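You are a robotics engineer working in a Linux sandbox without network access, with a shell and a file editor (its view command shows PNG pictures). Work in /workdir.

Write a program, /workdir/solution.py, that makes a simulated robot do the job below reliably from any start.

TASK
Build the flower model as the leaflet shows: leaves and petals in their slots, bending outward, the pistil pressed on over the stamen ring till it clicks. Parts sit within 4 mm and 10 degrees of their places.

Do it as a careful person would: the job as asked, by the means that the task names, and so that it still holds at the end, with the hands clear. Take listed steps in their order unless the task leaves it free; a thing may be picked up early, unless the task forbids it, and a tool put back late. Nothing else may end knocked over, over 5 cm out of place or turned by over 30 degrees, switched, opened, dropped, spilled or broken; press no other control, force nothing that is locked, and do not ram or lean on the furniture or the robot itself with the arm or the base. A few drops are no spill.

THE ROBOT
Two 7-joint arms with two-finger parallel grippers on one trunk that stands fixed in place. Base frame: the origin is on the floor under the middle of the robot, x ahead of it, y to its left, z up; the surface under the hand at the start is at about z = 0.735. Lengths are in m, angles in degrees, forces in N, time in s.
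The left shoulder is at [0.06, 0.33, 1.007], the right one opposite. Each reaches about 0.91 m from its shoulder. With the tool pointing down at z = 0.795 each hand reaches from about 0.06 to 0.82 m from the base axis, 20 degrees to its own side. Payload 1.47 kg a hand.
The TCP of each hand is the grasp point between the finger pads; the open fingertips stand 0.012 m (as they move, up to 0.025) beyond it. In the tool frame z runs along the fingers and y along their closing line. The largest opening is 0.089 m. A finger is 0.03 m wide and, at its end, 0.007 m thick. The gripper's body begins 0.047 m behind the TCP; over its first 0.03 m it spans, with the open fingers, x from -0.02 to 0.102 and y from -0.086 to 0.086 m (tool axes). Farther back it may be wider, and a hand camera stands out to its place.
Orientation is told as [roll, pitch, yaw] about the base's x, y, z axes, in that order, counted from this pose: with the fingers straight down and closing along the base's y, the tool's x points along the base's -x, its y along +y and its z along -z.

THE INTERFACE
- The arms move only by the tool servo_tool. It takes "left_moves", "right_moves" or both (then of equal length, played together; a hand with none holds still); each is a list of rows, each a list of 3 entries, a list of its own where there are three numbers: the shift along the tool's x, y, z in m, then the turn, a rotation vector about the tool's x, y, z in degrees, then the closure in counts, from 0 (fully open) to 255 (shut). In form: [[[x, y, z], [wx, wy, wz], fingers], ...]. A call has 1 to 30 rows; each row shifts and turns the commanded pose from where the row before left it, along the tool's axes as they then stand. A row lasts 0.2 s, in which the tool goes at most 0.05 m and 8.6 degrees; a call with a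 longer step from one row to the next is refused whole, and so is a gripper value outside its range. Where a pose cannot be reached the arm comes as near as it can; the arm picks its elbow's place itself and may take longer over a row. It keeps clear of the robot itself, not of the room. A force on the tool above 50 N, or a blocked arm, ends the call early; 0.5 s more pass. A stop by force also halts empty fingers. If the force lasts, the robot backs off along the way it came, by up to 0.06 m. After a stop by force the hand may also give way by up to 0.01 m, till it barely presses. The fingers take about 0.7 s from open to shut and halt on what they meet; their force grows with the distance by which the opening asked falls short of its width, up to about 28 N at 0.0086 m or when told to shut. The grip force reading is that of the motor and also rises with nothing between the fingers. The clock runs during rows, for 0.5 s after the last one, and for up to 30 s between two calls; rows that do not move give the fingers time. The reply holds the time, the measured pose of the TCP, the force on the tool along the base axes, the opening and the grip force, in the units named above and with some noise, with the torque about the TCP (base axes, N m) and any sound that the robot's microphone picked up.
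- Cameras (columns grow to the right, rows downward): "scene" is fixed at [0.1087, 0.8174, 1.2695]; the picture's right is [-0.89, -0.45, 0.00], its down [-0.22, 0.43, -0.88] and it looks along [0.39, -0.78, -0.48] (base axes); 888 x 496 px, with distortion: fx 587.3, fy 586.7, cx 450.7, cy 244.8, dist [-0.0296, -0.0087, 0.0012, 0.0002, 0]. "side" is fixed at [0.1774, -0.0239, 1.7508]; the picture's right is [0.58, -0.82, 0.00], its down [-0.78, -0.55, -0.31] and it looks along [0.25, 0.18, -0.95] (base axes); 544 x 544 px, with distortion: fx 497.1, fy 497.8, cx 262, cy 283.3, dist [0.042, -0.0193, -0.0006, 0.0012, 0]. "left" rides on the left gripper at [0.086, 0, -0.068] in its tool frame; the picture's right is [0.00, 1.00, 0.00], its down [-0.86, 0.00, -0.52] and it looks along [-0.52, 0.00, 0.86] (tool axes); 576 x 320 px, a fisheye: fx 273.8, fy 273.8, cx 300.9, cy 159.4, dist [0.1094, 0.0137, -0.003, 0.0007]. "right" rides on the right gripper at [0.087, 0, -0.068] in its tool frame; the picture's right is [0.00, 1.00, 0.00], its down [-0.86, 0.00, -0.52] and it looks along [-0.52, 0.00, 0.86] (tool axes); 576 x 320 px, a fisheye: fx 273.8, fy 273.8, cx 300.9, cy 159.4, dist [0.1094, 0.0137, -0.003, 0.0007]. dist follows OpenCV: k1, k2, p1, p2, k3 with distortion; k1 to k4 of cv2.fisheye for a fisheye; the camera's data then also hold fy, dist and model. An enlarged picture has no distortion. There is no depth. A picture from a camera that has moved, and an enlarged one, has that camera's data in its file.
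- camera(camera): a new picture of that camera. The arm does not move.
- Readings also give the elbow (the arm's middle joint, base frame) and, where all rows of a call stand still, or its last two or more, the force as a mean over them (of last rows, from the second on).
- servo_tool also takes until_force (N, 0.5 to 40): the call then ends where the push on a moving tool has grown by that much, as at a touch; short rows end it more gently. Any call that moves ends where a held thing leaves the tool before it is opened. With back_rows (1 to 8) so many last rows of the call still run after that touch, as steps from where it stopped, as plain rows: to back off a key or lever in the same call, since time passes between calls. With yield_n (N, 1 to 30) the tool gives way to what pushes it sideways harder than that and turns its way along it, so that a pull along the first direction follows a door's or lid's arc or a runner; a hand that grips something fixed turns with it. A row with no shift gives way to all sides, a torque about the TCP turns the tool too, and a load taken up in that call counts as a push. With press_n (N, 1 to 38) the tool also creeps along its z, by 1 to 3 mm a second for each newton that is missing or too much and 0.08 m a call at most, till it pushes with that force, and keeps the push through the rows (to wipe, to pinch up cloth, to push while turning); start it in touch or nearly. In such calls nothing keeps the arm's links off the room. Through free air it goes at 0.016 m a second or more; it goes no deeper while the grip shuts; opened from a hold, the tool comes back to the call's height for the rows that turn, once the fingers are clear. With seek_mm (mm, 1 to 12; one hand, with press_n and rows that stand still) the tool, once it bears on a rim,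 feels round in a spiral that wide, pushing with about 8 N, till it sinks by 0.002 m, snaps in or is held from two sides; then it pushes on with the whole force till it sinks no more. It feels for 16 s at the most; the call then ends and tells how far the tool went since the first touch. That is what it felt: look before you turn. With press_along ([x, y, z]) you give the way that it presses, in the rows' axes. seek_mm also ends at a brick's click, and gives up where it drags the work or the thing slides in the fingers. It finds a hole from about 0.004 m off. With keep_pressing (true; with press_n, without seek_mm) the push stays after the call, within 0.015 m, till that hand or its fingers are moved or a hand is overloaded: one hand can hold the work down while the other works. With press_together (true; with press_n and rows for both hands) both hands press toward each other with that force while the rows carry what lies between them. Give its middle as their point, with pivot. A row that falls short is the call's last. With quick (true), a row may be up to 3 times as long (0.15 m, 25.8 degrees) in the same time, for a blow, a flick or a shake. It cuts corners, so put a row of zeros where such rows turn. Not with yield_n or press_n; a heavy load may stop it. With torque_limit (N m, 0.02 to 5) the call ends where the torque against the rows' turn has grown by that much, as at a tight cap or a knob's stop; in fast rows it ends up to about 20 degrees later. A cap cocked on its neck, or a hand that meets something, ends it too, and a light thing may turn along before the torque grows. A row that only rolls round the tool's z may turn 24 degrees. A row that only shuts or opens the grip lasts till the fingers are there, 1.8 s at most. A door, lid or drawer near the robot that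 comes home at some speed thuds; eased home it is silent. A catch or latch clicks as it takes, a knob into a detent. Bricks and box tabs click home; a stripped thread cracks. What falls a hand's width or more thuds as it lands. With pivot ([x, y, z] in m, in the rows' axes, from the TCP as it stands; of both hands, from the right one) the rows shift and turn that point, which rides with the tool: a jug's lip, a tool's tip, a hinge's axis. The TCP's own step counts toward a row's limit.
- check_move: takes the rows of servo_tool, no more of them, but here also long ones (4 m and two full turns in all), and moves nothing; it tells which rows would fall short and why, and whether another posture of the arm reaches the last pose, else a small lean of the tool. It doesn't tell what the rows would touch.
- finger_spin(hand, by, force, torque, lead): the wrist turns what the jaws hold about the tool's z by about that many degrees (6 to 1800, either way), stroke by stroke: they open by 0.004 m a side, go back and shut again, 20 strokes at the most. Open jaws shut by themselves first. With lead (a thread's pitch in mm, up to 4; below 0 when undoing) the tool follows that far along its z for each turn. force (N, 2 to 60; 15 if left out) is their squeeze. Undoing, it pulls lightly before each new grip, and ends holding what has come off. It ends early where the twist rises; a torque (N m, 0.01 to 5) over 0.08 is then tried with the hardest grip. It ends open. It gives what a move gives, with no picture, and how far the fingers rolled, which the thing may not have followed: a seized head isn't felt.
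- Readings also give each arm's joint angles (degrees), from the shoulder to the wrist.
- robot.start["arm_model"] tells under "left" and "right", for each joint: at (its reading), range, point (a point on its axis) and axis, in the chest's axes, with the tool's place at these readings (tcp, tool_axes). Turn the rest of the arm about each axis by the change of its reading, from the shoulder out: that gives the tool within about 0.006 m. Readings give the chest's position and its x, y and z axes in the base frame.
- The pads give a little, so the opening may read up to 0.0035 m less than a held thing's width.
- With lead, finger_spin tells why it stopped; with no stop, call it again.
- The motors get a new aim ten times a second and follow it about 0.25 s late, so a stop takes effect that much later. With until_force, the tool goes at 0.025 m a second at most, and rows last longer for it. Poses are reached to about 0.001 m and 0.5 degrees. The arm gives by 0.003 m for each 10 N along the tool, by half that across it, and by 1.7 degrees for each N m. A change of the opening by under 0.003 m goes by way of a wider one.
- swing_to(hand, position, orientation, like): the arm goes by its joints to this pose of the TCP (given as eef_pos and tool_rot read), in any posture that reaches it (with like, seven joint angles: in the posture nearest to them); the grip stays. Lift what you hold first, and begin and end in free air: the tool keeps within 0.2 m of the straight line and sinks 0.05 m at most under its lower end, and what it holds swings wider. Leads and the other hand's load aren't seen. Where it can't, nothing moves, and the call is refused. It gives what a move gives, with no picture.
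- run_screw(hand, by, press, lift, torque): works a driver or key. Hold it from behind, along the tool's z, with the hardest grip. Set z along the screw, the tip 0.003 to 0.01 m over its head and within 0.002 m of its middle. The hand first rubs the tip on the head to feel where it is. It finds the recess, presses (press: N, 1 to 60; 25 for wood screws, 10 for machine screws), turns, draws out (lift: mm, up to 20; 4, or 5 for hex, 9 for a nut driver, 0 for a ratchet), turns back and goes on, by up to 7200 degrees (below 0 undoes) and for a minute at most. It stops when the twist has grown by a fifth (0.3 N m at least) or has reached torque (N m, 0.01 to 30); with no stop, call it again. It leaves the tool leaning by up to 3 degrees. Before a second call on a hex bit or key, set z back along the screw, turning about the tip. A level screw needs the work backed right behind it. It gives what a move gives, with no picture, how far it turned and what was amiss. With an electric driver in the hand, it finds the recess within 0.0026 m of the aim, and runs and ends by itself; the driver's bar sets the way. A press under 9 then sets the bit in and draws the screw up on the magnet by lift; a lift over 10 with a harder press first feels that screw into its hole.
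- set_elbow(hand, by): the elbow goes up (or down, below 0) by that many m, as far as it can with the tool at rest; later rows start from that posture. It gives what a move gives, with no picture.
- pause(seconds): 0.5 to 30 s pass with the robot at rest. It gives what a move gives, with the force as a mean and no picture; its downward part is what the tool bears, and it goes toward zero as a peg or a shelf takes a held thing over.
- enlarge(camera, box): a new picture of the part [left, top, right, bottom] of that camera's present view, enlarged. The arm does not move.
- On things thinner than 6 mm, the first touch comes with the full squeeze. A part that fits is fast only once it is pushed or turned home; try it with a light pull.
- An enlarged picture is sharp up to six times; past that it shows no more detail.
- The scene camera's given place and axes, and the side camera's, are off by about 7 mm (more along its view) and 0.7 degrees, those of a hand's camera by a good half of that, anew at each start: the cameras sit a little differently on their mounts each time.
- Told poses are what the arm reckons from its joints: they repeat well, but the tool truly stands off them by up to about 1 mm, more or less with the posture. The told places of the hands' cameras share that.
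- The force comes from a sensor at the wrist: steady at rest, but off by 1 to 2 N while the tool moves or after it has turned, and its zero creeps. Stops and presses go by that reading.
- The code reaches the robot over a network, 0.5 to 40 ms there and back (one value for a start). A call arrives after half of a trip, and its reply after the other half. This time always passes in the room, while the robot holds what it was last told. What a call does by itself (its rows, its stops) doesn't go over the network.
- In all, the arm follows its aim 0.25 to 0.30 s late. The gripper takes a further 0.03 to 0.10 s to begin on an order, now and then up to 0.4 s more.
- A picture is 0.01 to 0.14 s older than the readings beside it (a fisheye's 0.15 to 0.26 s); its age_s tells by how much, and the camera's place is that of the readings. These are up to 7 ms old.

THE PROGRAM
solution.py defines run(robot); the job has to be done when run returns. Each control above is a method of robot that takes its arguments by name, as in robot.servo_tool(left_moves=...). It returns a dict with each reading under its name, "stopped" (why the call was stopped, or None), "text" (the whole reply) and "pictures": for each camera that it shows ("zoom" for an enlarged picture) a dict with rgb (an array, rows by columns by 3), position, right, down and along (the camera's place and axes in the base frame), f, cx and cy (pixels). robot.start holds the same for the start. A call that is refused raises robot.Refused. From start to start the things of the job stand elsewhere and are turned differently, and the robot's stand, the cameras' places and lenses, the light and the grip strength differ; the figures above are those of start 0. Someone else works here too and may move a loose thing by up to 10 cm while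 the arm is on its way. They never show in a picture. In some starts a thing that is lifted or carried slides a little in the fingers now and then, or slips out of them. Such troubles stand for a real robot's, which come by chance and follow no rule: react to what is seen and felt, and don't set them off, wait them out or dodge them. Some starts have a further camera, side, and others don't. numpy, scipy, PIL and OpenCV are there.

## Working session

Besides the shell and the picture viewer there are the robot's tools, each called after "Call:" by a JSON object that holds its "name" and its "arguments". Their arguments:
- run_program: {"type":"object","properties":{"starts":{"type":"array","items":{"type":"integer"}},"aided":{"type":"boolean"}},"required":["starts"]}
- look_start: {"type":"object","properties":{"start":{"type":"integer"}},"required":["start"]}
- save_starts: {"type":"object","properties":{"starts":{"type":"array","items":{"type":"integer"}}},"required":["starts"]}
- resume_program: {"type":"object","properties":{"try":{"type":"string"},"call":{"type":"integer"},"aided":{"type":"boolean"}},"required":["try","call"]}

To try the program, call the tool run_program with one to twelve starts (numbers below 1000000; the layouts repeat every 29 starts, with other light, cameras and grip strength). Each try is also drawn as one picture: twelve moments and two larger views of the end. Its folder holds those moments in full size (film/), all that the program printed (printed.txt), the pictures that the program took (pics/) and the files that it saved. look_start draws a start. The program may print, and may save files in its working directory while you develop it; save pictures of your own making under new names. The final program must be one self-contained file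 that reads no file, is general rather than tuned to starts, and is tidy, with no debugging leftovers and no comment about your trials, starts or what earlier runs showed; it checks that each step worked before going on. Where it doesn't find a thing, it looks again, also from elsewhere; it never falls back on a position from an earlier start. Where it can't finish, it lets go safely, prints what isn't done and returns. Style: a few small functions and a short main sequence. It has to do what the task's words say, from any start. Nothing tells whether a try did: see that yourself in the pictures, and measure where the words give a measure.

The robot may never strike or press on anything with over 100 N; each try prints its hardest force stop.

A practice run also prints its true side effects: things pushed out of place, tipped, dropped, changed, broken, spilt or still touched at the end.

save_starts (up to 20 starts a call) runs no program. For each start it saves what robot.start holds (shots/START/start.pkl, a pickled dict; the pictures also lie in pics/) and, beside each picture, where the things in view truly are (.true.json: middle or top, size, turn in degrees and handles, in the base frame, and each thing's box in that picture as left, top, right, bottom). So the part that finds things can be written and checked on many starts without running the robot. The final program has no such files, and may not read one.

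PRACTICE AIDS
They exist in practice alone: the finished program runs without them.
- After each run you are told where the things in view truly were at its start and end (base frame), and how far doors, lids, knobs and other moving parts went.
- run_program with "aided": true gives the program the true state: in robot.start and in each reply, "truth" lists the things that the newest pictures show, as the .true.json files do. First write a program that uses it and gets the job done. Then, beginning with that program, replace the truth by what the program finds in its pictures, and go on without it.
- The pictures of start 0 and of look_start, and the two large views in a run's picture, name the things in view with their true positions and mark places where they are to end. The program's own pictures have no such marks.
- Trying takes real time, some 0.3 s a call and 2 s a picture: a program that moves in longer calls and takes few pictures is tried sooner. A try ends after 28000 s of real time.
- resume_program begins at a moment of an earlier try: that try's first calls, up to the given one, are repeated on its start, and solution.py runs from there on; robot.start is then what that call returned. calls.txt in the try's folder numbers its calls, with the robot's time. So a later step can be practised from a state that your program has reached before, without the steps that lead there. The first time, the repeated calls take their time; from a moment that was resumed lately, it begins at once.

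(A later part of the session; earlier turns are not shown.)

```bash
cd /workdir && ls -la . src dev runs && wc -l src/*.py dev/rec.py && cat build.sh
```

```text
.:
total 72
drwxr-xr-x  8 agent agent  4096 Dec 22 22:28 .
drwxr-xr-x 22 root  root   4096 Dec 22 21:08 ..
-rw-r--r--  1 agent agent   170 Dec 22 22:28 build.sh
drwxr-xr-x  2 agent agent  4096 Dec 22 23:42 dev
drwxr-xr-x  2 agent agent  4096 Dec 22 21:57 pics
drwxr-xr-x 33 agent agent  4096 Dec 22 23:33 runs
drwxr-xr-x 31 agent agent  4096 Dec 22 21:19 shots
-rw-r--r--  1 agent agent 27284 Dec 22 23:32 solution.py
drwxr-xr-x  2 agent agent  4096 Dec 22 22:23 src
drwxr-xr-x  3 agent agent  4096 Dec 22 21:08 start0
-rw-r--r--  1 agent agent   641 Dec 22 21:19 tools_list.py
-rw-r--r--  1 agent agent   881 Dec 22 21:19 tools_list2.py

dev:
total 15656
drwxr-xr-x 2 agent agent    4096 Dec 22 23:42 .
drwxr-xr-x 8 agent agent    4096 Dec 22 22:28 ..
-rw-r--r-- 1 agent agent    1752 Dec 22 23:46 a.txt
-rw-r--r-- 1 agent agent    1701 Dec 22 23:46 b.txt
-rw-r--r-- 1 agent agent    2966 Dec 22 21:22 base0.py
-rw-r--r-- 1 agent agent     176 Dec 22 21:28 cal0.npy
-rw-r--r-- 1 agent agent    1447 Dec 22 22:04 cal1.py
-rw-r--r-- 1 agent agent    1727 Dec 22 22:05 cal2.py
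-rw-r--r-- 1 agent agent    1120 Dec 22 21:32 col.py
-rw-r--r-- 1 agent agent    1561 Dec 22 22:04 col2.py
-rw-r--r-- 1 agent agent     904 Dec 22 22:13 dbg.py
-rw-r--r-- 1 agent agent     722 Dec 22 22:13 dbg2.py
-rw-r--r-- 1 agent agent    1827 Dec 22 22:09 det1.py
-rw-r--r-- 1 agent agent    1782 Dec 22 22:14 det2.py
-rw-r--r-- 1 agent agent    1093 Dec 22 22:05 fing.py
-rw-r--r-- 1 agent agent    1690 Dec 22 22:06 fing2.py
-rw-r--r-- 1 agent agent    2792 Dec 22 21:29 fit_blade.py
-rw-r--r-- 1 agent agent    2015 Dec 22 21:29 fit_rp.py
-rw-r--r-- 1 agent agent    2564 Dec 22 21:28 fit_stand.py
-rw-r--r-- 1 agent agent     897 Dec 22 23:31 fp.py
-rw-r--r-- 1 agent agent    1612 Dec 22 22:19 gap1.py
-rw-r--r-- 1 agent agent    1085 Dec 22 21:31 grip_view.py
-rw-r--r-- 1 agent agent    1445 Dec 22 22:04 load.py
-rw-r--r-- 1 agent agent    1138 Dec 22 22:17 map1.py
-rw-r--r-- 1 agent agent    1274 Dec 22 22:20 map2.py
-rw-r--r-- 1 agent agent     781 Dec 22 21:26 mont.py
-rw-r--r-- 1 agent agent    4417 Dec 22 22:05 mounts.pkl
-rw-r--r-- 1 agent agent    4417 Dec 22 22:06 mounts2.pkl
-rw-r--r-- 1 agent agent    3148 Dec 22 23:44 plan1.py
-rw-r--r-- 1 agent agent    3030 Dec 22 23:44 rec.py
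-rw-r--r-- 1 agent agent 4064162 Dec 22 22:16 scenes.pkl
-rw-r--r-- 1 agent agent 5891889 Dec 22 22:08 scenes_small.pkl
-rw-r--r-- 1 agent agent 5892075 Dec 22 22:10 scenes_tile.pkl
-rw-r--r-- 1 agent agent    4668 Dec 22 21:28 sil.py
-rw-r--r-- 1 agent agent    1089 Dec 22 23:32 st.py
-rw-r--r-- 1 agent agent     629 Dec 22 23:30 sw.py
-rw-r--r-- 1 agent agent    1138 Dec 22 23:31 sw2.py
-rw-r--r-- 1 agent agent     405 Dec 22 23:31 sw3.py
-rw-r--r-- 1 agent agent     950 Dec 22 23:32 t1.py
-rw-r--r-- 1 agent agent    1523 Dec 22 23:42 t2.py
-rw-r--r-- 1 agent agent    1302 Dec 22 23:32 t_ins.py
-rw-r--r-- 1 agent agent    1562 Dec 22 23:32 t_ins2.py
-rw-r--r-- 1 agent agent    1352 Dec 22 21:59 t_survey.py

runs:
total 132
drwxr-xr-x 33 agent agent 4096 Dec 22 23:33 .
drwxr-xr-x  8 agent agent 4096 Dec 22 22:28 ..
drwxr-xr-x  4 agent agent 4096 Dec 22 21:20 003_start0
drwxr-xr-x  4 agent agent 4096 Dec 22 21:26 004_start0
drwxr-xr-x  4 agent agent 4096 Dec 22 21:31 005_start0
drwxr-xr-x  4 agent agent 4096 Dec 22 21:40 006_start0
drwxr-xr-x  4 agent agent 4096 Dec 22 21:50 007_start0
drwxr-xr-x  4 agent agent 4096 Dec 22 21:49 007_start116
drwxr-xr-x  4 agent agent 4096 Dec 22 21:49 007_start145
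drwxr-xr-x  4 agent agent 4096 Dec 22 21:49 007_start29
drwxr-xr-x  4 agent agent 4096 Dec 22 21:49 007_start58
drwxr-xr-x  4 agent agent 4096 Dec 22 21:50 007_start87
drwxr-xr-x  4 agent agent 4096 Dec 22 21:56 008_start0
drwxr-xr-x  4 agent agent 4096 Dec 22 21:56 008_start1
drwxr-xr-x  4 agent agent 4096 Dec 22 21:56 008_start2
drwxr-xr-x  4 agent agent 4096 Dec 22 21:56 008_start3
drwxr-xr-x  4 agent agent 4096 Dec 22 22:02 009_start203
drwxr-xr-x  4 agent agent 4096 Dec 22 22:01 009_start204
drwxr-xr-x  4 agent agent 4096 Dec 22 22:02 009_start207
drwxr-xr-x  4 agent agent 4096 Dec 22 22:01 009_start208
drwxr-xr-x  4 agent agent 4096 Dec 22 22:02 009_start209
drwxr-xr-x  4 agent agent 4096 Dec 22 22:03 009_start210
drwxr-xr-x  4 agent agent 4096 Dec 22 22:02 009_start211
drwxr-xr-x  4 agent agent 4096 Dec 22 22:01 009_start212
drwxr-xr-x  4 agent agent 4096 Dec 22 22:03 009_start213
drwxr-xr-x  4 agent agent 4096 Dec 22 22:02 009_start214
drwxr-xr-x  4 agent agent 4096 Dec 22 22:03 009_start215
drwxr-xr-x  4 agent agent 4096 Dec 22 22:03 009_start216
drwxr-xr-x  4 agent agent 4096 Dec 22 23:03 010_start232
drwxr-xr-x  4 agent agent 4096 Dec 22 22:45 010_start238
drwxr-xr-x  4 agent agent 4096 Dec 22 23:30 010_start240
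drwxr-xr-x  4 agent agent 4096 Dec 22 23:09 010_start242
drwxr-xr-x  3 agent agent 4096 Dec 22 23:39 011_start242

src:
total 88
drwxr-xr-x 2 agent agent  4096 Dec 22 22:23 .
drwxr-xr-x 8 agent agent  4096 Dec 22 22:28 ..
-rw-r--r-- 1 agent agent  9183 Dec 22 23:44 1_shapes.py
-rw-r--r-- 1 agent agent  7958 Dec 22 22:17 2_vision.py
-rw-r--r-- 1 agent agent  9362 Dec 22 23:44 3_arms.py
-rw-r--r-- 1 agent agent  6276 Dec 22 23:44 4_finding.py
-rw-r--r-- 1 agent agent 17919 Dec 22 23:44 5_planning.py
-rw-r--r-- 1 agent agent  7150 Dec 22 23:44 6_bench.py
-rw-r--r-- 1 agent agent 10373 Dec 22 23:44 7_actions.py
  226 src/1_shapes.py
  166 src/2_vision.py
  187 src/3_arms.py
  135 src/4_finding.py
  363 src/5_planning.py
  148 src/6_bench.py
  244 src/7_actions.py
   51 dev/rec.py
 1520 total
cd /workdir && cat src/*.py dev/rec.py > solution.py && python -m pyflakes solution.py 2>/dev/null; python -c "import ast;ast.parse(open('/workdir/solution.py').read())"
```

```bash
cd /workdir && cat src/1_shapes.py src/2_vision.py
```

```text
"""Builds the flower model: two leaves, the stamen ring, the pistil, then five petals.

The hand cameras find each part by fitting its outline. A planner picks a grip that suits both
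the part as it lies and its seat; where there is none, the part is first laid down handier.
Poses are 4 x 4 matrices in the base frame. Shapes are in mm, all other lengths in m.
"""
from contextlib import suppress
from dataclasses import dataclass, replace
from itertools import product

import cv2
import numpy as np
from numpy.linalg import inv, norm
from scipy import ndimage
from scipy.spatial import KDTree
from scipy.spatial.distance import cdist
from scipy.spatial.transform import Rotation

TABLE = 0.735
MM = 0.001


class Setback(Exception):
    """A step did not work out: look at the table again and plan anew."""


# ---------------------------------------------------------------- poses

def pose(place=(0, 0, 0), axes=np.eye(3)):
    matrix = np.eye(4)
    matrix[:3, :3], matrix[:3, 3] = axes, place
    return matrix


def turn(axis, degrees):
    return pose(axes=Rotation.from_euler(axis, degrees, degrees=True).as_matrix())


def raised(frame, height):
    return pose((0, 0, height)) @ frame


def nudge(vector):
    return pose(vector[:3], Rotation.from_rotvec(vector[3:]).as_matrix())


def carry(frame, points):
    return points @ frame[:3, :3].T + frame[:3, 3]


def apart(a, b):
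    """Distance and angle (degrees) between two poses."""
    cosine = (np.trace(a[:3, :3].T @ b[:3, :3]) - 1) / 2
    return norm(a[:3, 3] - b[:3, 3]), np.degrees(np.arccos(np.clip(cosine, -1, 1)))


def alike(a, b, distance, degrees):
    return np.less(apart(a, b), (distance, degrees)).all()


def between(a, b, share):
    spin = Rotation.from_matrix(a[:3, :3].T @ b[:3, :3]).as_rotvec()
    return pose(a[:3, 3] + share * (b - a)[:3, 3],
                a[:3, :3] @ Rotation.from_rotvec(share * spin).as_matrix())


def about(point, rotation):
    return pose(point) @ rotation @ pose(-point)


def unit(vector):
    return np.asarray(vector) / (norm(vector, axis=-1, keepdims=True) + 1e-12)


# ---------------------------------------------------------------- shapes

class Mesh:
    """Closed tubes, each given as rings of points."""

    def __init__(self, *tubes):
        points, faces, count = [], [], 0
        for tube in tubes:
            caps = tube[[0, -1]].mean(1, keepdims=True) + 0 * tube[:2]
            tube = np.concatenate([caps[:1], tube, caps[1:]])
            here = count + np.arange(tube[..., 0].size).reshape(tube.shape[:2])
            beside = np.roll(here, -1, 1)
            faces.append(np.stack([here[:-1], beside[:-1], beside[1:], here[1:]], -1).reshape(-1, 4))
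            points.append(tube.reshape(-1, 3))
            count += here.size
        self.points, self.faces = np.concatenate(points) * MM, np.concatenate(faces)
        self.middle = (self.points.min(0) + self.points.max(0)) / 2
        edges = np.stack([self.faces, np.roll(self.faces, -1, 1)], -1).reshape(-1, 2)
        key = edges.min(1) * count + edges.max(1)
        order = np.argsort(key, kind="stable")
        twins = np.flatnonzero(np.diff(key[order]) == 0)
        self.edges = edges[order[twins]]
        self.edge_faces = np.stack([order[twins], order[twins + 1]], 1) // 4


def lathe(profile, sides):
    """A round tube from rows of (radius, z) or (radius, z, x of the ring's middle)."""
    angle = np.arange(sides) * 2 * np.pi / sides
    return np.array([np.c_[r * np.cos(angle) + sum(x), r * np.sin(angle), z + 0 * angle]
                     for r, z, *x in profile])


def blade(length, thickness, bend, cup, half_widths):
    """A leaf or petal: its tab stands on the origin and the blade bends toward +x."""
    along = np.linspace(0, 1, len(half_widths))
    chords = np.radians(np.polyval(bend, (along[1:] + along[:-1]) / 2))
    x = np.r_[0, 0, 0, np.cumsum(np.sin(chords)) * length * along[1]][:, None]
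    z = np.r_[0, 5, 10, 10 + np.cumsum(np.cos(chords)) * length * along[1]][:, None]
    lean = np.r_[0, 0, np.radians(np.polyval(bend, along))][:, None]
    y = np.outer(np.r_[7, 7, half_widths], np.r_[np.linspace(-1, 1, 9), np.linspace(1, -1, 9)])
    out = np.repeat([0.5, -0.5], 9) * thickness - np.r_[0, 0, np.polyval(cup, along)][:, None] * y ** 2
    return np.stack([x + out * np.cos(lean), y, z - out * np.sin(lean)], -1)


def block(half_x, half_y, y, heights):
    run, side = np.linspace(-1, 1, 12, endpoint=False), np.ones(12)
    rim = np.c_[np.r_[run, side, -run, -side] * half_x, np.r_[-side, run, side, -run] * half_y + y]
    return np.array([np.c_[rim, np.full(48, height)] for height in heights])


def eight(tube):
    return [carry(turn("z", angle), tube) for angle in range(0, 360, 45)]


PETAL_MESH = Mesh(blade(79.8, 3.5, (10.7, 50.2, -0.8), (-0.007, 0.0018, 0.0094),
                        (7.0, 7.4, 8.9, 12.9, 16.0, 18.2, 20.3, 22.3, 23.9, 25.1, 25.7, 25.6, 24.6,
                         22.3, 18.5, 13.1, 2.2)))
LEAF_MESH = Mesh(blade(96.5, 3.1, (-33.8, 87.6, -6.5), (-0.0071, 0.006, 0.0131),
                       (7.3, 7.5, 9.0, 12.7, 15.6, 17.0, 18.2, 18.8, 18.8, 18.4, 17.2, 15.8, 13.5,
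                        11.0, 8.4, 5.2, 2.5)))
PISTIL_MESH = Mesh(lathe([(7, 0), (9.1, 3), (10.2, 6), (10.9, 9), (10.8, 12), (10, 15), (9.1, 18),
                          (7.5, 22), (5.8, 26), (5.7, 32), (5.6, 39), (5.5, 46), (5.4, 53),
                          (7.3, 56), (9.3, 58.5), (9.6, 61), (9.3, 63), (7.3, 65), (1, 66)], 24))
ANTHERS = eight(lathe([(2.7, 29.4, 20), (3.6, 33.2, 20), (3.6, 39.5, 20), (1.7, 43, 20)], 10))
FILAMENTS = eight(lathe([(1.5, 2, 11), (1.5, 7, 16), (1.5, 18, 18), (1.5, 29.4, 20)], 6))
ANTHER_MESH = Mesh(*ANTHERS)
RING_MESH = Mesh(lathe([(12, 0), (12, 6)], 24), *ANTHERS, *FILAMENTS)
BASE_TOP, DISC_TOP, PEG_TOP = 24.5, 118.5, 134
CROWN = lathe([(7.6, z) for z in np.linspace(BASE_TOP, 84, 9)]
              + [(13, 94), (19, 105.5), (41, 105.5), (42.4, 106.1), (43, 107.5), (43, 112),
                 (43, 116.5), (42.4, 117.9)] + [(r, DISC_TOP) for r in (41, 33, 25, 15, 4)]
              + [(4, 126), (4, PEG_TOP - 1), (3, PEG_TOP)], 48)
CROWN_MESH = Mesh(CROWN)
LABEL_MESH = Mesh(block(28.4, 9.4, -44, (BASE_TOP - 0.05, BASE_TOP)))
FINGER_MESH = Mesh(*(block(14, 0.8, y, np.linspace(0, 10, 6)) for y in (-45.3, 45.3)),
                   *(block(15, 3, y, np.linspace(0, 10.7, 6)) for y in (-49.1, 49.1)))
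STAND_MESH = Mesh(CROWN, lathe([(66, 0), (66, 12)] + [(r, BASE_TOP) for r in (66, 55, 40, 25)], 48))


@dataclass(eq=False)
class Kind:
    """A sort of thing: its body, its shapes by colour, its fattest spot, and how it may lie."""
    name: str
    body: Mesh
    looks: dict
    heart: tuple = (0, 0, 0)
    girth: float = 0
    rests: tuple = (np.eye(4),)
    symmetry: int = 1

    @property
    def spins(self):
        return [turn("z", 360 * step / self.symmetry) for step in range(self.symmetry)]


@dataclass(eq=False)
class Thing:
    kind: Kind
    pose: np.ndarray

    @property
    def middle(self):
        return carry(self.pose, self.kind.body.middle)

    @property
    def points(self):
        return carry(self.pose, self.kind.body.points)

    @property
    def foot(self):
        return self.points[:, 2].min()


def tipped(*angles):
    return tuple(turn("y", tilt) @ turn("z", roll) for tilt, roll in angles)


FINGERS = Kind("open fingers", FINGER_MESH, {"black": FINGER_MESH})
STAND = Kind("stand", STAND_MESH, {"green": CROWN_MESH, "white": LABEL_MESH}, (0, 0, 0.113), 0.03)
LEAF = Kind("leaf", LEAF_MESH, {"green": LEAF_MESH}, (0.009, 0, 0.057), 0.018,
            tipped((76, 48), (76, -48), (66, 0), (112, 180)))
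RING = Kind("stamen ring", RING_MESH, {"orange": ANTHER_MESH}, (0, 0, 0.036), 0.024,
            tipped((0, 0), (77, -22.5)), 8)
PISTIL = Kind("pistil", PISTIL_MESH, {"lime": PISTIL_MESH}, (0, 0, 0.03), 0.02,
              tipped((0, 0), (92, 0)), 8)
PETAL = Kind("petal", PETAL_MESH, {"pink": PETAL_MESH}, (0.014, 0, 0.057), 0.013,
             tipped((66, 0), (115, 180), (76, 55), (76, -55)))


def finger_reach(opening):
    """How far the fingertips stand beyond the TCP: their linkage swings on an arc."""
    return np.sqrt(0.055 ** 2 - (opening / 2 - 0.009) ** 2) - 0.030


def hand_boxes(opening):
    """The +y half of the gripper as boxes (low corner, high corner); the finger's three come first."""
    gap, tip = opening / 2 / MM, finger_reach(opening) / MM
    return MM * np.array([
        ((-15.2, gap, tip - 40), (15.2, gap + 7, tip)),
        ((-8, gap + 6, tip - 45), (8, gap + 13, tip - 9)),
        ((-15, gap, -50), (15, gap + 19, tip - 40)),
        ((-9, gap, -50), (9, gap + 35, tip - 47)),
        ((-7, gap, -85), (7, np.interp(gap, (0, 24, 45), (53, 74, 87)), tip - 56)),
        ((-28, 0, -85), (28, 51, -47)), ((-38, 0, -160), (38, 51, -85)),
        ((-57, 0, -122), (-30, 17, -82)), ((74, 0, -100), (110, 14, -65)),
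        ((35, 0, -128), (80, 8, -88)), ((-42, 0, -300), (42, 42, -160))])


def hand_corners(opening, margin=0):
    boxes = hand_boxes(opening) + np.array([[-margin], [margin]])
    half = boxes[:, list(product((0, 1), repeat=3)), (0, 1, 2)]
    return np.concatenate([half, half * (1, -1, 1)])


# ---------------------------------------------------------------- pictures

# Hue, its spread (degrees) and least strength of each colour, counted from the table's colour.
COLOURS = {"pink": (-40, 22, 0.34), "green": (147, 21, 0.33), "lime": (110, 15, 0.33),
           "orange": (82, 14, 0.42), "blue": (-125, 30, 0.21), "deep blue": (-125, 30, 0.55)}
# Pale colours: their tint, and how far it may be off.
TINTS = {"white": (-0.11 - 0.11j, 0.14), "paper": (-0.1 - 0.1j, 0.1), "wood": (0.09 + 0.09j, 0.19)}
FAR = np.float32(9)


def sample(image, pixels, order=0, outside=0):
    return ndimage.map_coordinates(image, [pixels[..., 1], pixels[..., 0]], order=order, cval=outside)


class View:
    """An enlarged picture from a hand camera, its colours told relative to the table's."""

    def __init__(self, picture, hand):
        axes = np.column_stack([picture[axis] for axis in ("right", "down", "along")])
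        self.told = pose(picture["position"], Rotation.from_matrix(axes).as_matrix())
        self.mount, self.shake = hand.mount, Thing(None, np.eye(4))
        self.focal, self.centre = picture["f"], (picture["cx"], picture["cy"])
        self.light = cv2.GaussianBlur(np.float32(picture["rgb"] / hand.table_colour), (0, 0), 0.7)
        red, green, blue = np.log(self.light + 0.04).transpose(2, 0, 1)
        self.chroma = red - green + 1j * (green - blue)
        self.range = np.full(red.shape, FAR)
        self.fields = {}

    @property
    def pose(self):
        return self.told @ self.mount.pose @ self.shake.pose

    def project(self, points):
        """Pixels and depths of points."""
        local = carry(inv(self.pose), points)
        depths = np.maximum(local[..., 2], 0.005)
        return local[..., :2] / depths[..., None] * self.focal + self.centre, depths

    def hide(self, hand):
        """Marks what a gripper covers."""
        for pixels, depths in map(self.project, carry(hand.pose, hand_corners(hand.opening, MM))):
            if depths.min() > 0.01:
                cv2.fillConvexPoly(self.range, cv2.convexHull(np.int32(pixels)), 0)

    def mask(self, colour):
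        if colour in TINTS:
            tint, spread = TINTS[colour]
            return (self.light[..., 1] > 0.3) & (abs(self.chroma - tint) < spread)
        if colour == "black":
            return self.light.max(2) < 0.4
        hue, spread, least = COLOURS[colour]
        off = np.angle(self.chroma * np.exp(-1j * np.radians(hue)), deg=True)
        return (abs(off) < spread) & (abs(self.chroma) > least)

    def field(self, colour):
        """Distance in pixels to the border of a colour, below zero inside it."""
        if colour not in self.fields:
            mask = cv2.medianBlur(np.uint8(self.mask(colour)), 3)
            inner, outer = (cv2.distanceTransform(m, cv2.DIST_L2, 5) - 0.5 for m in (mask, 1 - mask))
            signed = np.clip(np.where(mask, -inner, outer), -90, 90)
            self.fields[colour] = cv2.GaussianBlur(signed, (0, 0), 0.8)
        return self.fields[colour]

    def draw(self, mesh, frame):
        """The depth picture of a shape."""
        pixels, depths = self.project(carry(frame, mesh.points))
        quads, depths = np.int32(pixels * 16)[mesh.faces], depths[mesh.faces].mean(1)
        image = np.full_like(self.range, FAR)
        for face in np.argsort(-depths):
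            cv2.fillConvexPoly(image, quads[face], depths[face], cv2.LINE_8, 4)
        return image

    def clear_range(self, colour, things):
        """How far each pixel sees before things cover it; things of the colour blind it."""
        clear = self.range
        for thing in things:
            clear = np.minimum(clear, self.draw(thing.kind.body, thing.pose) + 0.012)
            if colour in thing.kind.looks:
                clear[self.draw(thing.kind.looks[colour], thing.pose) < FAR] = 0
        return cv2.erode(clear, np.ones((5, 5)))


class Sighting:
    """One coloured shape of a thing in a view, among other things that may cover it."""

    def __init__(self, view, thing, mesh, colour, others):
        self.view, self.thing, self.mesh, self.field = view, thing, mesh, view.field(colour)
        self.matched = self.expected = 0
        others = [other for other in others if other is not thing]
        self.range = view.clear_range(colour, others)
        if mesh is LABEL_MESH:
            self.range = np.minimum(self.range, view.draw(CROWN_MESH, thing.pose))

    def overlap(self):
        """The shape's visible pixels that have its colour, less those that have not."""
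        return -np.sign(self.field[self.view.draw(self.mesh, self.thing.pose) < self.range]).sum()

    def outline(self):
        """The visible rim: its points, their outward normals in the picture, and their weights."""
        mesh, points = self.mesh, carry(self.thing.pose, self.mesh.points)
        pixels, depths = self.view.project(points)
        quads = pixels[mesh.faces]
        a, b = quads[:, 2] - quads[:, 0], quads[:, 3] - quads[:, 1]
        facing = np.sign(a[:, 0] * b[:, 1] - a[:, 1] * b[:, 0])[mesh.edge_faces]
        rim = facing.prod(1) < 0
        edges = mesh.edges[rim]
        run = pixels[edges[:, 1]] - pixels[edges[:, 0]]
        normals = unit(run[:, ::-1] * (1, -1)) * facing[rim, :1]
        beside = pixels[edges].mean(1) + 2 * normals
        keep = ((sample(self.view.draw(mesh, self.thing.pose), beside) == FAR)
                & (sample(self.range, beside) > depths[edges].mean(1)))
        return points[edges[keep]].mean(1), normals[keep], np.minimum(norm(run[keep], axis=1), 15) / 10

    def misfit(self, reach):
        """Distances from the rim to the colour's border, their weights, and their slopes."""
        view = self.view
        points, normals, weights = self.outline()
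        pixels, depths = view.project(points)
        inner, gaps, outer = (sample(self.field, pixels + k * normals, 1, 99) for k in (-1, 0, 1))
        agrees = (outer - inner > 0.8) & (outer < 99)
        close = abs(gaps) < 0.8 + 0.7 * MM * view.focal / depths
        self.matched, self.expected = weights @ (agrees & close), weights.sum()

        def slopes(about):
            axes = about[:3, None, :3].T
            moves = np.r_[axes + 0 * points, np.cross(axes, points - about[:3, 3])]
            return ((view.project(points + 1e-5 * moves)[0] - pixels) * normals).sum(2).T / 1e-5

        by_camera = -slopes(view.pose)
        return (gaps, weights * agrees / (1 + (gaps / reach) ** 2) ** 2,
                {self.thing: slopes(self.thing.pose), view.mount: by_camera, view.shake: by_camera})


def sight(thing, views, others=()):
    return [Sighting(view, thing, mesh, colour, others)
            for view in views for colour, mesh in thing.kind.looks.items()]


def slack(shift, degrees):
    """How far a pose may be off along and about its own axes."""
    return np.r_[np.ones(3) * shift, np.ones(3) * np.radians(degrees)]


def fit(sightings, free, reach=25):
    """Moves the poses in `free` (thing: slack) till the rims lie on their colours' borders."""
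    scale = np.concatenate(list(free.values()))
    total = np.zeros(len(scale))
    for near in np.r_[np.geomspace(reach, 2.5, 10), 2.5, 2.5]:
        trust = 1 + near ** 2 / 8
        normal, pull = np.eye(len(scale)) * trust, total.copy()
        for seen in sightings:
            gaps, weights, slopes = seen.misfit(near)
            rows = np.hstack([slopes.get(thing, np.zeros((len(gaps), 6))) for thing in free]) * scale
            normal += rows.T @ (rows * weights[:, None])
            pull += rows.T @ (weights * gaps)
        step = -np.linalg.solve(normal, pull)
        total += step
        for thing, move in zip(free, (step * scale).reshape(-1, 6)):
            thing.pose = thing.pose @ nudge(move)


def match(sightings):
    """The share of the rims that the last fit found where it expected them."""
    return sum(s.matched for s in sightings) / max(sum(s.expected for s in sightings), 12)
```

```bash
cd /workdir && cat src/3_arms.py src/4_finding.py
```

```text
# ---------------------------------------------------------------- arms

UPPER_ARM = np.array([0.0525, 0, 0.293])
FOREARM = np.array([-0.0775, 0, 0.3425])
WRIST = np.array([-0.076, 0, 0.247])
CAMERA = pose((0.086, 0, -0.068)) @ turn("y", -31) @ turn("z", 90)
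WIDEST = 0.0888
CRUISE = TABLE + 0.31


def spins(axis, angles):
    return Rotation.from_rotvec(np.outer(angles, np.eye(3)[axis])).as_matrix()


class Hand:
    """One arm with its gripper and camera. Both hands share one dict of readings."""

    def __init__(self, robot, name, readings):
        self.robot, self.name, self.readings = robot, name, readings
        self.side = 1 if name == "left" else -1
        model = robot.start["arm_model"][name]
        self.shoulder = np.add(model["point"][0], robot.start["chest position"])
        self.limits = np.array(model["range"])
        self.mount = Thing(None, np.eye(4))
        self.table_colour = np.median(robot.start["pictures"][name]["rgb"][:120, 150:430], (0, 1))
        self.closure, self.heard_click = 0, False

    @property
    def pose(self):
        lean = turn("xyz", self.readings[self.name + "_tool_rot"])
        return pose(self.readings[self.name + "_eef_pos"]) @ lean @ turn("y", 180)

    @property
    def opening(self):
        return self.readings[self.name + "_gripper_width"]

    @property
    def holding(self):
        return self.closure == 255 and self.opening > 0.002

    def stretch(self, poses):
        """How far from the shoulder tool poses put the wrist, at the least."""
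        along = poses[..., :3, 2]
        arm = poses[..., :3, 3] - WRIST[2] * along - self.shoulder
        return np.hypot((arm * along).sum(-1), norm(np.cross(arm, along), axis=-1) + WRIST[0])

    def strain(self, poses):
        """A quick measure of how awkward tool poses are; infinite where out of reach."""
        along, stretch = poses[..., :3, 2], self.stretch(poses)
        back = poses[..., :3, 3] - WRIST[2] * along
        across = -self.side * np.where(self.side * along[..., 1] > 0, back[..., 1], poses[..., 1, 3])
        cost = (1 + along[..., 2] + 20 * np.maximum(stretch - 0.59, 0)
                + 8 * np.maximum(0.3 - stretch, 0) + 8 * np.maximum(across - 0.08, 0))
        return np.where((stretch < 0.642) & (across < 0.2) & (back[..., 0] > 0.16), cost, np.inf)

    def postures(self, target):
        """Joint angles, elbows and wrists of the postures that reach a tool pose."""
        q7 = np.radians(np.arange(-168, 169, 4.0)).repeat(4)
        wrist_flip, shoulder_flip = np.arange(len(q7)) % 2, np.arange(len(q7)) // 2 % 2
        link6 = target[:3, :3] @ spins(2, np.pi - q7)
        wrist = target[:3, 3] - link6 @ WRIST
        span = np.einsum("nji,nj->ni", link6, wrist - self.shoulder)
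        upper, fore = norm(UPPER_ARM), norm(FOREARM)
        bend = ((span ** 2).sum(1) - upper ** 2 - fore ** 2) / (2 * upper * fore)
        q4 = np.arccos(UPPER_ARM @ FOREARM / upper / fore) + np.arccos(np.clip(bend, -1, 1))
        arm = spins(1, -q4) @ UPPER_ARM + FOREARM
        sine = -span[:, 1] / arm[:, 0]
        q5 = np.arctan2(sine, (1 - 2 * wrist_flip) * np.sqrt(np.maximum(1 - sine ** 2, 0)))
        q6 = np.arctan2(arm[:, 0] * np.cos(q5), arm[:, 2]) - np.arctan2(span[:, 0], span[:, 2])
        link3 = link6 @ spins(1, -q6) @ spins(2, -q5) @ spins(1, -q4)
        q1 = np.arctan2(link3[:, 1, 2], link3[:, 0, 2]) + np.pi * shoulder_flip
        q2 = np.arccos(np.clip(link3[:, 2, 2], -1, 1)) * (1 - 2 * shoulder_flip)
        q3 = np.arctan2(link3[:, 2, 1], -link3[:, 2, 0]) + np.pi * shoulder_flip
        joints = np.degrees(np.c_[q1, q2, q3, q4, q5, q6, q7])
        joints[:, ::2] *= -self.side
        real = (abs(bend) < 1) & (abs(sine) < 1)
        return (joints[real] + 180) % 360 - 180, self.shoulder + link3[real] @ UPPER_ARM, wrist[real]

    def posture(self, target):
        """The best posture for a tool pose (elbow up, wrist off the table): cost, joints, forearm."""
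        joints, elbow, wrist = self.postures(target)
        if not len(joints):
            return np.inf, None, None
        room = np.minimum(joints - self.limits[:, 0], self.limits[:, 1] - joints).min(1)
        sideways = unit(np.cross(wrist - self.shoulder, elbow - self.shoulder))
        upright = unit(np.cross(wrist - self.shoulder, (0, 0, 1)))
        height = wrist[:, 2] - TABLE
        cost = (1 - (sideways * upright).sum(1) + np.maximum(25 - room, 0) / 15
                + ((joints[:, [0, 2, 4]] / (250, 200, 250)) ** 2).sum(1)
                + 20 * np.maximum(0.14 - height, 0))
        cost[(room < 6) | (height < 0.095) | (elbow[:, 2] < TABLE + 0.2)] = np.inf
        best = cost.argmin()
        return cost[best], joints[best], np.linspace(wrist[best], elbow[best], 8)

    def gate(self, tool):
        """The pose in free air from which the hand goes down to a tool pose."""
        high = raised(tool, max(CRUISE - tool[2, 3], 0))
        inward = unit((self.shoulder - high[:3, 3] + WRIST[2] * high[:3, 2]) * (1, 1, 0))
        pulls = np.arange(0, 0.12, 0.02)
        gates = np.array([pose(pull * inward) @ high for pull in pulls])
        return gates[np.argmin(np.maximum(self.stretch(gates), 0.625) + 0.01 * pulls)]

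    def call(self, control, **arguments):
        try:
            reply = getattr(self.robot, control)(**arguments)
        except self.robot.Refused as refusal:
            raise Setback(f"{control} was refused: {refusal}") from None
        self.readings.update(reply)
        self.heard_click |= "snap" in reply["text"]
        return reply

    def servo(self, rows, **options):
        return self.call("servo_tool", **{self.name + "_moves": rows}, **options)

    def still(self, count):
        return [[[0, 0, 0], [0, 0, 0], self.closure]] * count

    def grip(self, opening):
        self.closure = int(np.clip(round(255 * (1 - opening / WIDEST)), 0, 255))
        self.servo(self.still(2))

    def slide(self, target, step, **options):
        """Goes straight toward a pose, easing in and out, by at most `step` a row."""
        start = self.pose
        distance, angle = apart(start, target)
        count = int(np.clip(np.ceil(1.5 * max(distance / step, angle / 8)), 1, 28))
        shares = np.linspace(0, 1, count + 1)
        path = [between(start, target, share) for share in shares ** 2 * (3 - 2 * shares)]
        moves = [inv(a) @ b for a, b in zip(path, path[1:])]
        rows = [[move[:3, 3].tolist(), Rotation.from_matrix(move[:3, :3]).as_rotvec(True).tolist(),
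                 self.closure] for move in moves]
        return self.servo(rows + self.still(2), **options)

    def move(self, target, step=0.03, **options):
        self.arrive(self.slide(target, step, **options), target)

    def try_swing(self, target, joints):
        """Goes by the joints to a pose, unless the arm finds no way there."""
        lean = Rotation.from_matrix((target @ turn("y", 180))[:3, :3]).as_euler("xyz", degrees=True)
        try:
            reply = self.call("swing_to", hand=self.name, position=target[:3, 3].tolist(),
                              orientation=lean.tolist(), like=joints.tolist())
        except Setback:
            return False
        self.arrive(reply, target)
        return True

    def swing(self, target, like=None):
        """Goes to a pose in free air, in the posture that suits the pose `like`, if need be by stages."""
        joints = self.posture(target if like is None else like)[1]
        if joints is None:
            raise Setback("a pose is out of reach")
        if self.try_swing(target, joints):
            return
        stages = [pose((0.55, 0.28 * self.side, 1.2)) @ turn("zy", (roll, 150)) for roll in range(0, 360, 60)]
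        for stage in sorted(stages, key=lambda stage: norm(self.posture(stage)[1] - joints)):
            if self.try_swing(stage, self.posture(stage)[1]) and self.try_swing(target, joints):
                return
        raise Setback("the arm finds no way to a pose")

    def arrive(self, reply, target):
        if reply["stopped"] or not alike(self.pose, target, 0.008, 4):
            raise Setback((reply["stopped"] or "the arm fell short of a pose").split(";")[0])

    def viewpoint(self, eye, target, top):
        """The tool pose that puts the camera at `eye`, facing `target`, its top toward `top`."""
        along = unit(np.subtract(target, eye))
        right = unit(np.cross(along, top))
        camera = pose(eye, np.column_stack([right, np.cross(along, right), along]))
        return camera @ inv(CAMERA)

    def zoom_box(self, target, radius):
        """The part of the fisheye picture that shows a ball."""
        lens = self.robot.start["pictures"][self.name]
        camera = self.pose @ CAMERA
        square = carry(inv(camera), target) + radius * np.array([(1, 0, 0), (-1, 0, 0), (0, 1, 0), (0, -1, 0)])
        angle = np.arctan2(norm(square[:, :2], axis=1), square[:, 2])[:, None]
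        pixels = unit(square[:, :2]) * lens["f"] * angle * (1 + lens["dist"][0] * angle ** 2)
        pixels += (lens["cx"], lens["cy"])
        size = np.array(lens["rgb"].shape[1::-1])
        low = np.clip(pixels.min(0), 0, size - 40)
        return np.r_[low, np.clip(pixels.max(0), low + 40, size)].astype(int).tolist()

    def enlarge(self, box):
        return View(self.call("enlarge", camera=self.name, box=box)["pictures"]["zoom"], self)


# ---------------------------------------------------------------- finding things

ON_TABLE = slack((0.01, 0.01, 0.0003), (0.01, 0.01, 8))
LOOSE = slack(0.01, 15)


def grid(step, heights):
    """Points over the work area, indexed by x, y and height."""
    axes = np.arange(0.2, 1.05, step), np.arange(-0.72, 0.72, step), TABLE + np.array(heights)
    return np.stack(np.meshgrid(*axes, indexing="ij"), -1)


def spots(kind, views, known):
    """Places that show a kind's colour where no known thing is, the likeliest first."""
    def support(points):
        total = count = 0
        for view, clear, share in zip(views, ranges, shares):
            pixels, depths = view.project(points)
            seen = sample(clear, pixels) > depths
            total, count = total + seen * np.sqrt(sample(share, pixels)), count + seen
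        return total / np.maximum(count, 1.4)

    colour = next(iter(kind.looks))
    ranges = [view.clear_range(None, known) for view in views]
    shares = [cv2.GaussianBlur(np.float32((view.field(colour) < 0) & (view.clear_range(colour, known) > 0)),
                               (0, 0), kind.girth * view.focal / (view.pose[2, 3] - TABLE))
              for view in views]
    points = grid(0.008, [kind.heart[2]] if kind is STAND else np.arange(0.015, 0.2, 0.02)).reshape(-1, 3)
    around = np.mgrid[-8:9, -8:9, -4:16].reshape(3, -1).T * 0.002 * (1, 1, kind is not STAND)
    x, y, z = points.T
    score = support(points) * (x < 0.95) * (1 - y ** 2) * (1 - 2 * (z - TABLE))
    while score.max() > 0.08:
        near = points[score.argmax()] + around
        score[norm(points - points[score.argmax()], axis=1) < 0.045] = 0
        yield near[np.argmax(support(near) * (1 - 0.2 * near[:, 2]))]


def recognise(kind, spot, views, known):
    """The best fit of a kind of thing at a spot, and its match."""
    def posed(frame):
        return pose(spot) @ frame @ pose(-np.array(kind.heart))

    def overlap(guess):
        thing.pose = guess
        return sum(seen.overlap() for seen in sightings)

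    def refined(guess):
        thing.pose = guess
        fit(sightings, {thing: ON_TABLE if kind is STAND else LOOSE}, views[0].focal / 60)
        return match(sightings), thing.pose

    thing = Thing(kind, posed(np.eye(4)))
    sightings = sight(thing, views, known)
    guesses = [posed(turn("z", yaw) @ rest) for rest in kind.rests for yaw in range(0, 360, 20)]
    best = (0, thing.pose)
    for tried, guess in enumerate(sorted(guesses, key=overlap, reverse=True)[:16]):
        best = max(best, refined(guess), key=lambda result: result[0])
        if best[0] > 0.96 - 0.01 * tried:
            break
    return settled(Thing(kind, best[1])), best[0]


def settled(thing):
    """The anthers look the same either way up: the hub is the low end, if there is room for it."""
    if thing.kind is not RING:
        return thing
    twin = Thing(RING, thing.pose @ pose(2 * np.array(RING.heart)) @ turn("x", 180))
    return min(thing, twin, key=lambda ring: (ring.points[:, 2].min() < TABLE - 0.008, ring.middle[2]))


def supported(thing, known):
    """Whether a thing rests on the table, on something low or on the stand, as no printed picture does."""
    near_stand = any(other.kind is STAND and norm((other.middle - thing.middle)[:2]) < 0.11 for other in known)
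    return -0.012 < thing.foot - TABLE < (0.2 if near_stand else 0.05) and thing.middle[0] < 0.95


def find(kind, views, known):
    """One more thing of a kind, or None."""
    best, best_match = None, 0.6
    for _, spot in zip(range(5), spots(kind, views, known)):
        showing = [view for view in views if sample(view.range, view.project(spot[None])[0])]
        thing, quality = recognise(kind, spot, showing or views, known)
        if quality > best_match and supported(thing, known):
            best, best_match = thing, quality
        if best_match > 0.72:
            break
    return best


def filled(mask, least, outline=cv2.convexHull):
    """The large patches of a mask, each filled out to its outline."""
    image = np.zeros(mask.shape, np.uint8)
    mask = np.uint8(ndimage.binary_opening(mask, iterations=2))
    for rim in cv2.findContours(mask, cv2.RETR_EXTERNAL, cv2.CHAIN_APPROX_SIMPLE)[0]:
        if cv2.contourArea(rim) > least:
            cv2.fillConvexPoly(image, np.int32(np.round(outline(rim))), 1)
    return image > 0


def votes(views, points, colour):
    """For each view: 1 where points show a colour, -1 where not, 0 where a hand or part covers them."""
    def image(view):
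        parts = np.any([view.mask(name) for name in ("pink", "green", "lime", "orange")], 0)
        return np.where(view.mask(colour), 1, parts - 1) * (view.range > 0)

    return np.array([sample(image(view), view.project(points)[0]) for view in views])


def leaflet_points(top, paper):
    """The leaflet as a slope that rises from the front edge of the paper seen on the table."""
    front = paper.argmax(0)
    edge = paper.any(0) & (abs(np.roll(front, 3) - np.roll(front, -3)) < 4)
    rise = np.arange(0, 0.3, 0.007)[:, None, None] * (0.45, 0, 0.89)
    return (top[front[edge], edge][::2] + rise).reshape(-1, 3)


def clutter(views):
    """Points on the boards, their sockets, the shirts and the leaflet; and roomy spots of table."""
    def show(points, colour):
        cast = votes(views, points, colour)
        return (cast.min(0) >= 0) & (cast.max(0) > 0)

    top, board, socket, shirt = np.moveaxis(grid(0.003, (0, 0.008, 0.02, 0.045)), 2, 0)
    shirts = ndimage.binary_dilation(filled(show(shirt, "deep blue"), 300), iterations=5)
    boards = filled(show(board, "blue") & ~shirts, 900, lambda rim: cv2.boxPoints(cv2.minAreaRect(rim)))
    sockets = ndimage.binary_erosion(boards, iterations=3) & show(socket, "wood")
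    behind = (top[..., 0] > 0.6) & (abs(top[..., 1]) < 0.5) & ~boards
    table = filled(show(top, "wood"), 5000)
    paper = behind & table & (votes(views, top, "paper").max(0) > 0)
    paper = filled(ndimage.binary_closing(paper), 2000)
    room = ndimage.distance_transform_edt(np.pad(table & ~(boards | shirts | paper), 1))[1:-1, 1:-1]
    return (np.r_[board[boards], socket[sockets], shirt[shirts][::3], leaflet_points(top, paper)],
            top[::7, ::7][room[::7, ::7] * 0.003 > 0.078])
```

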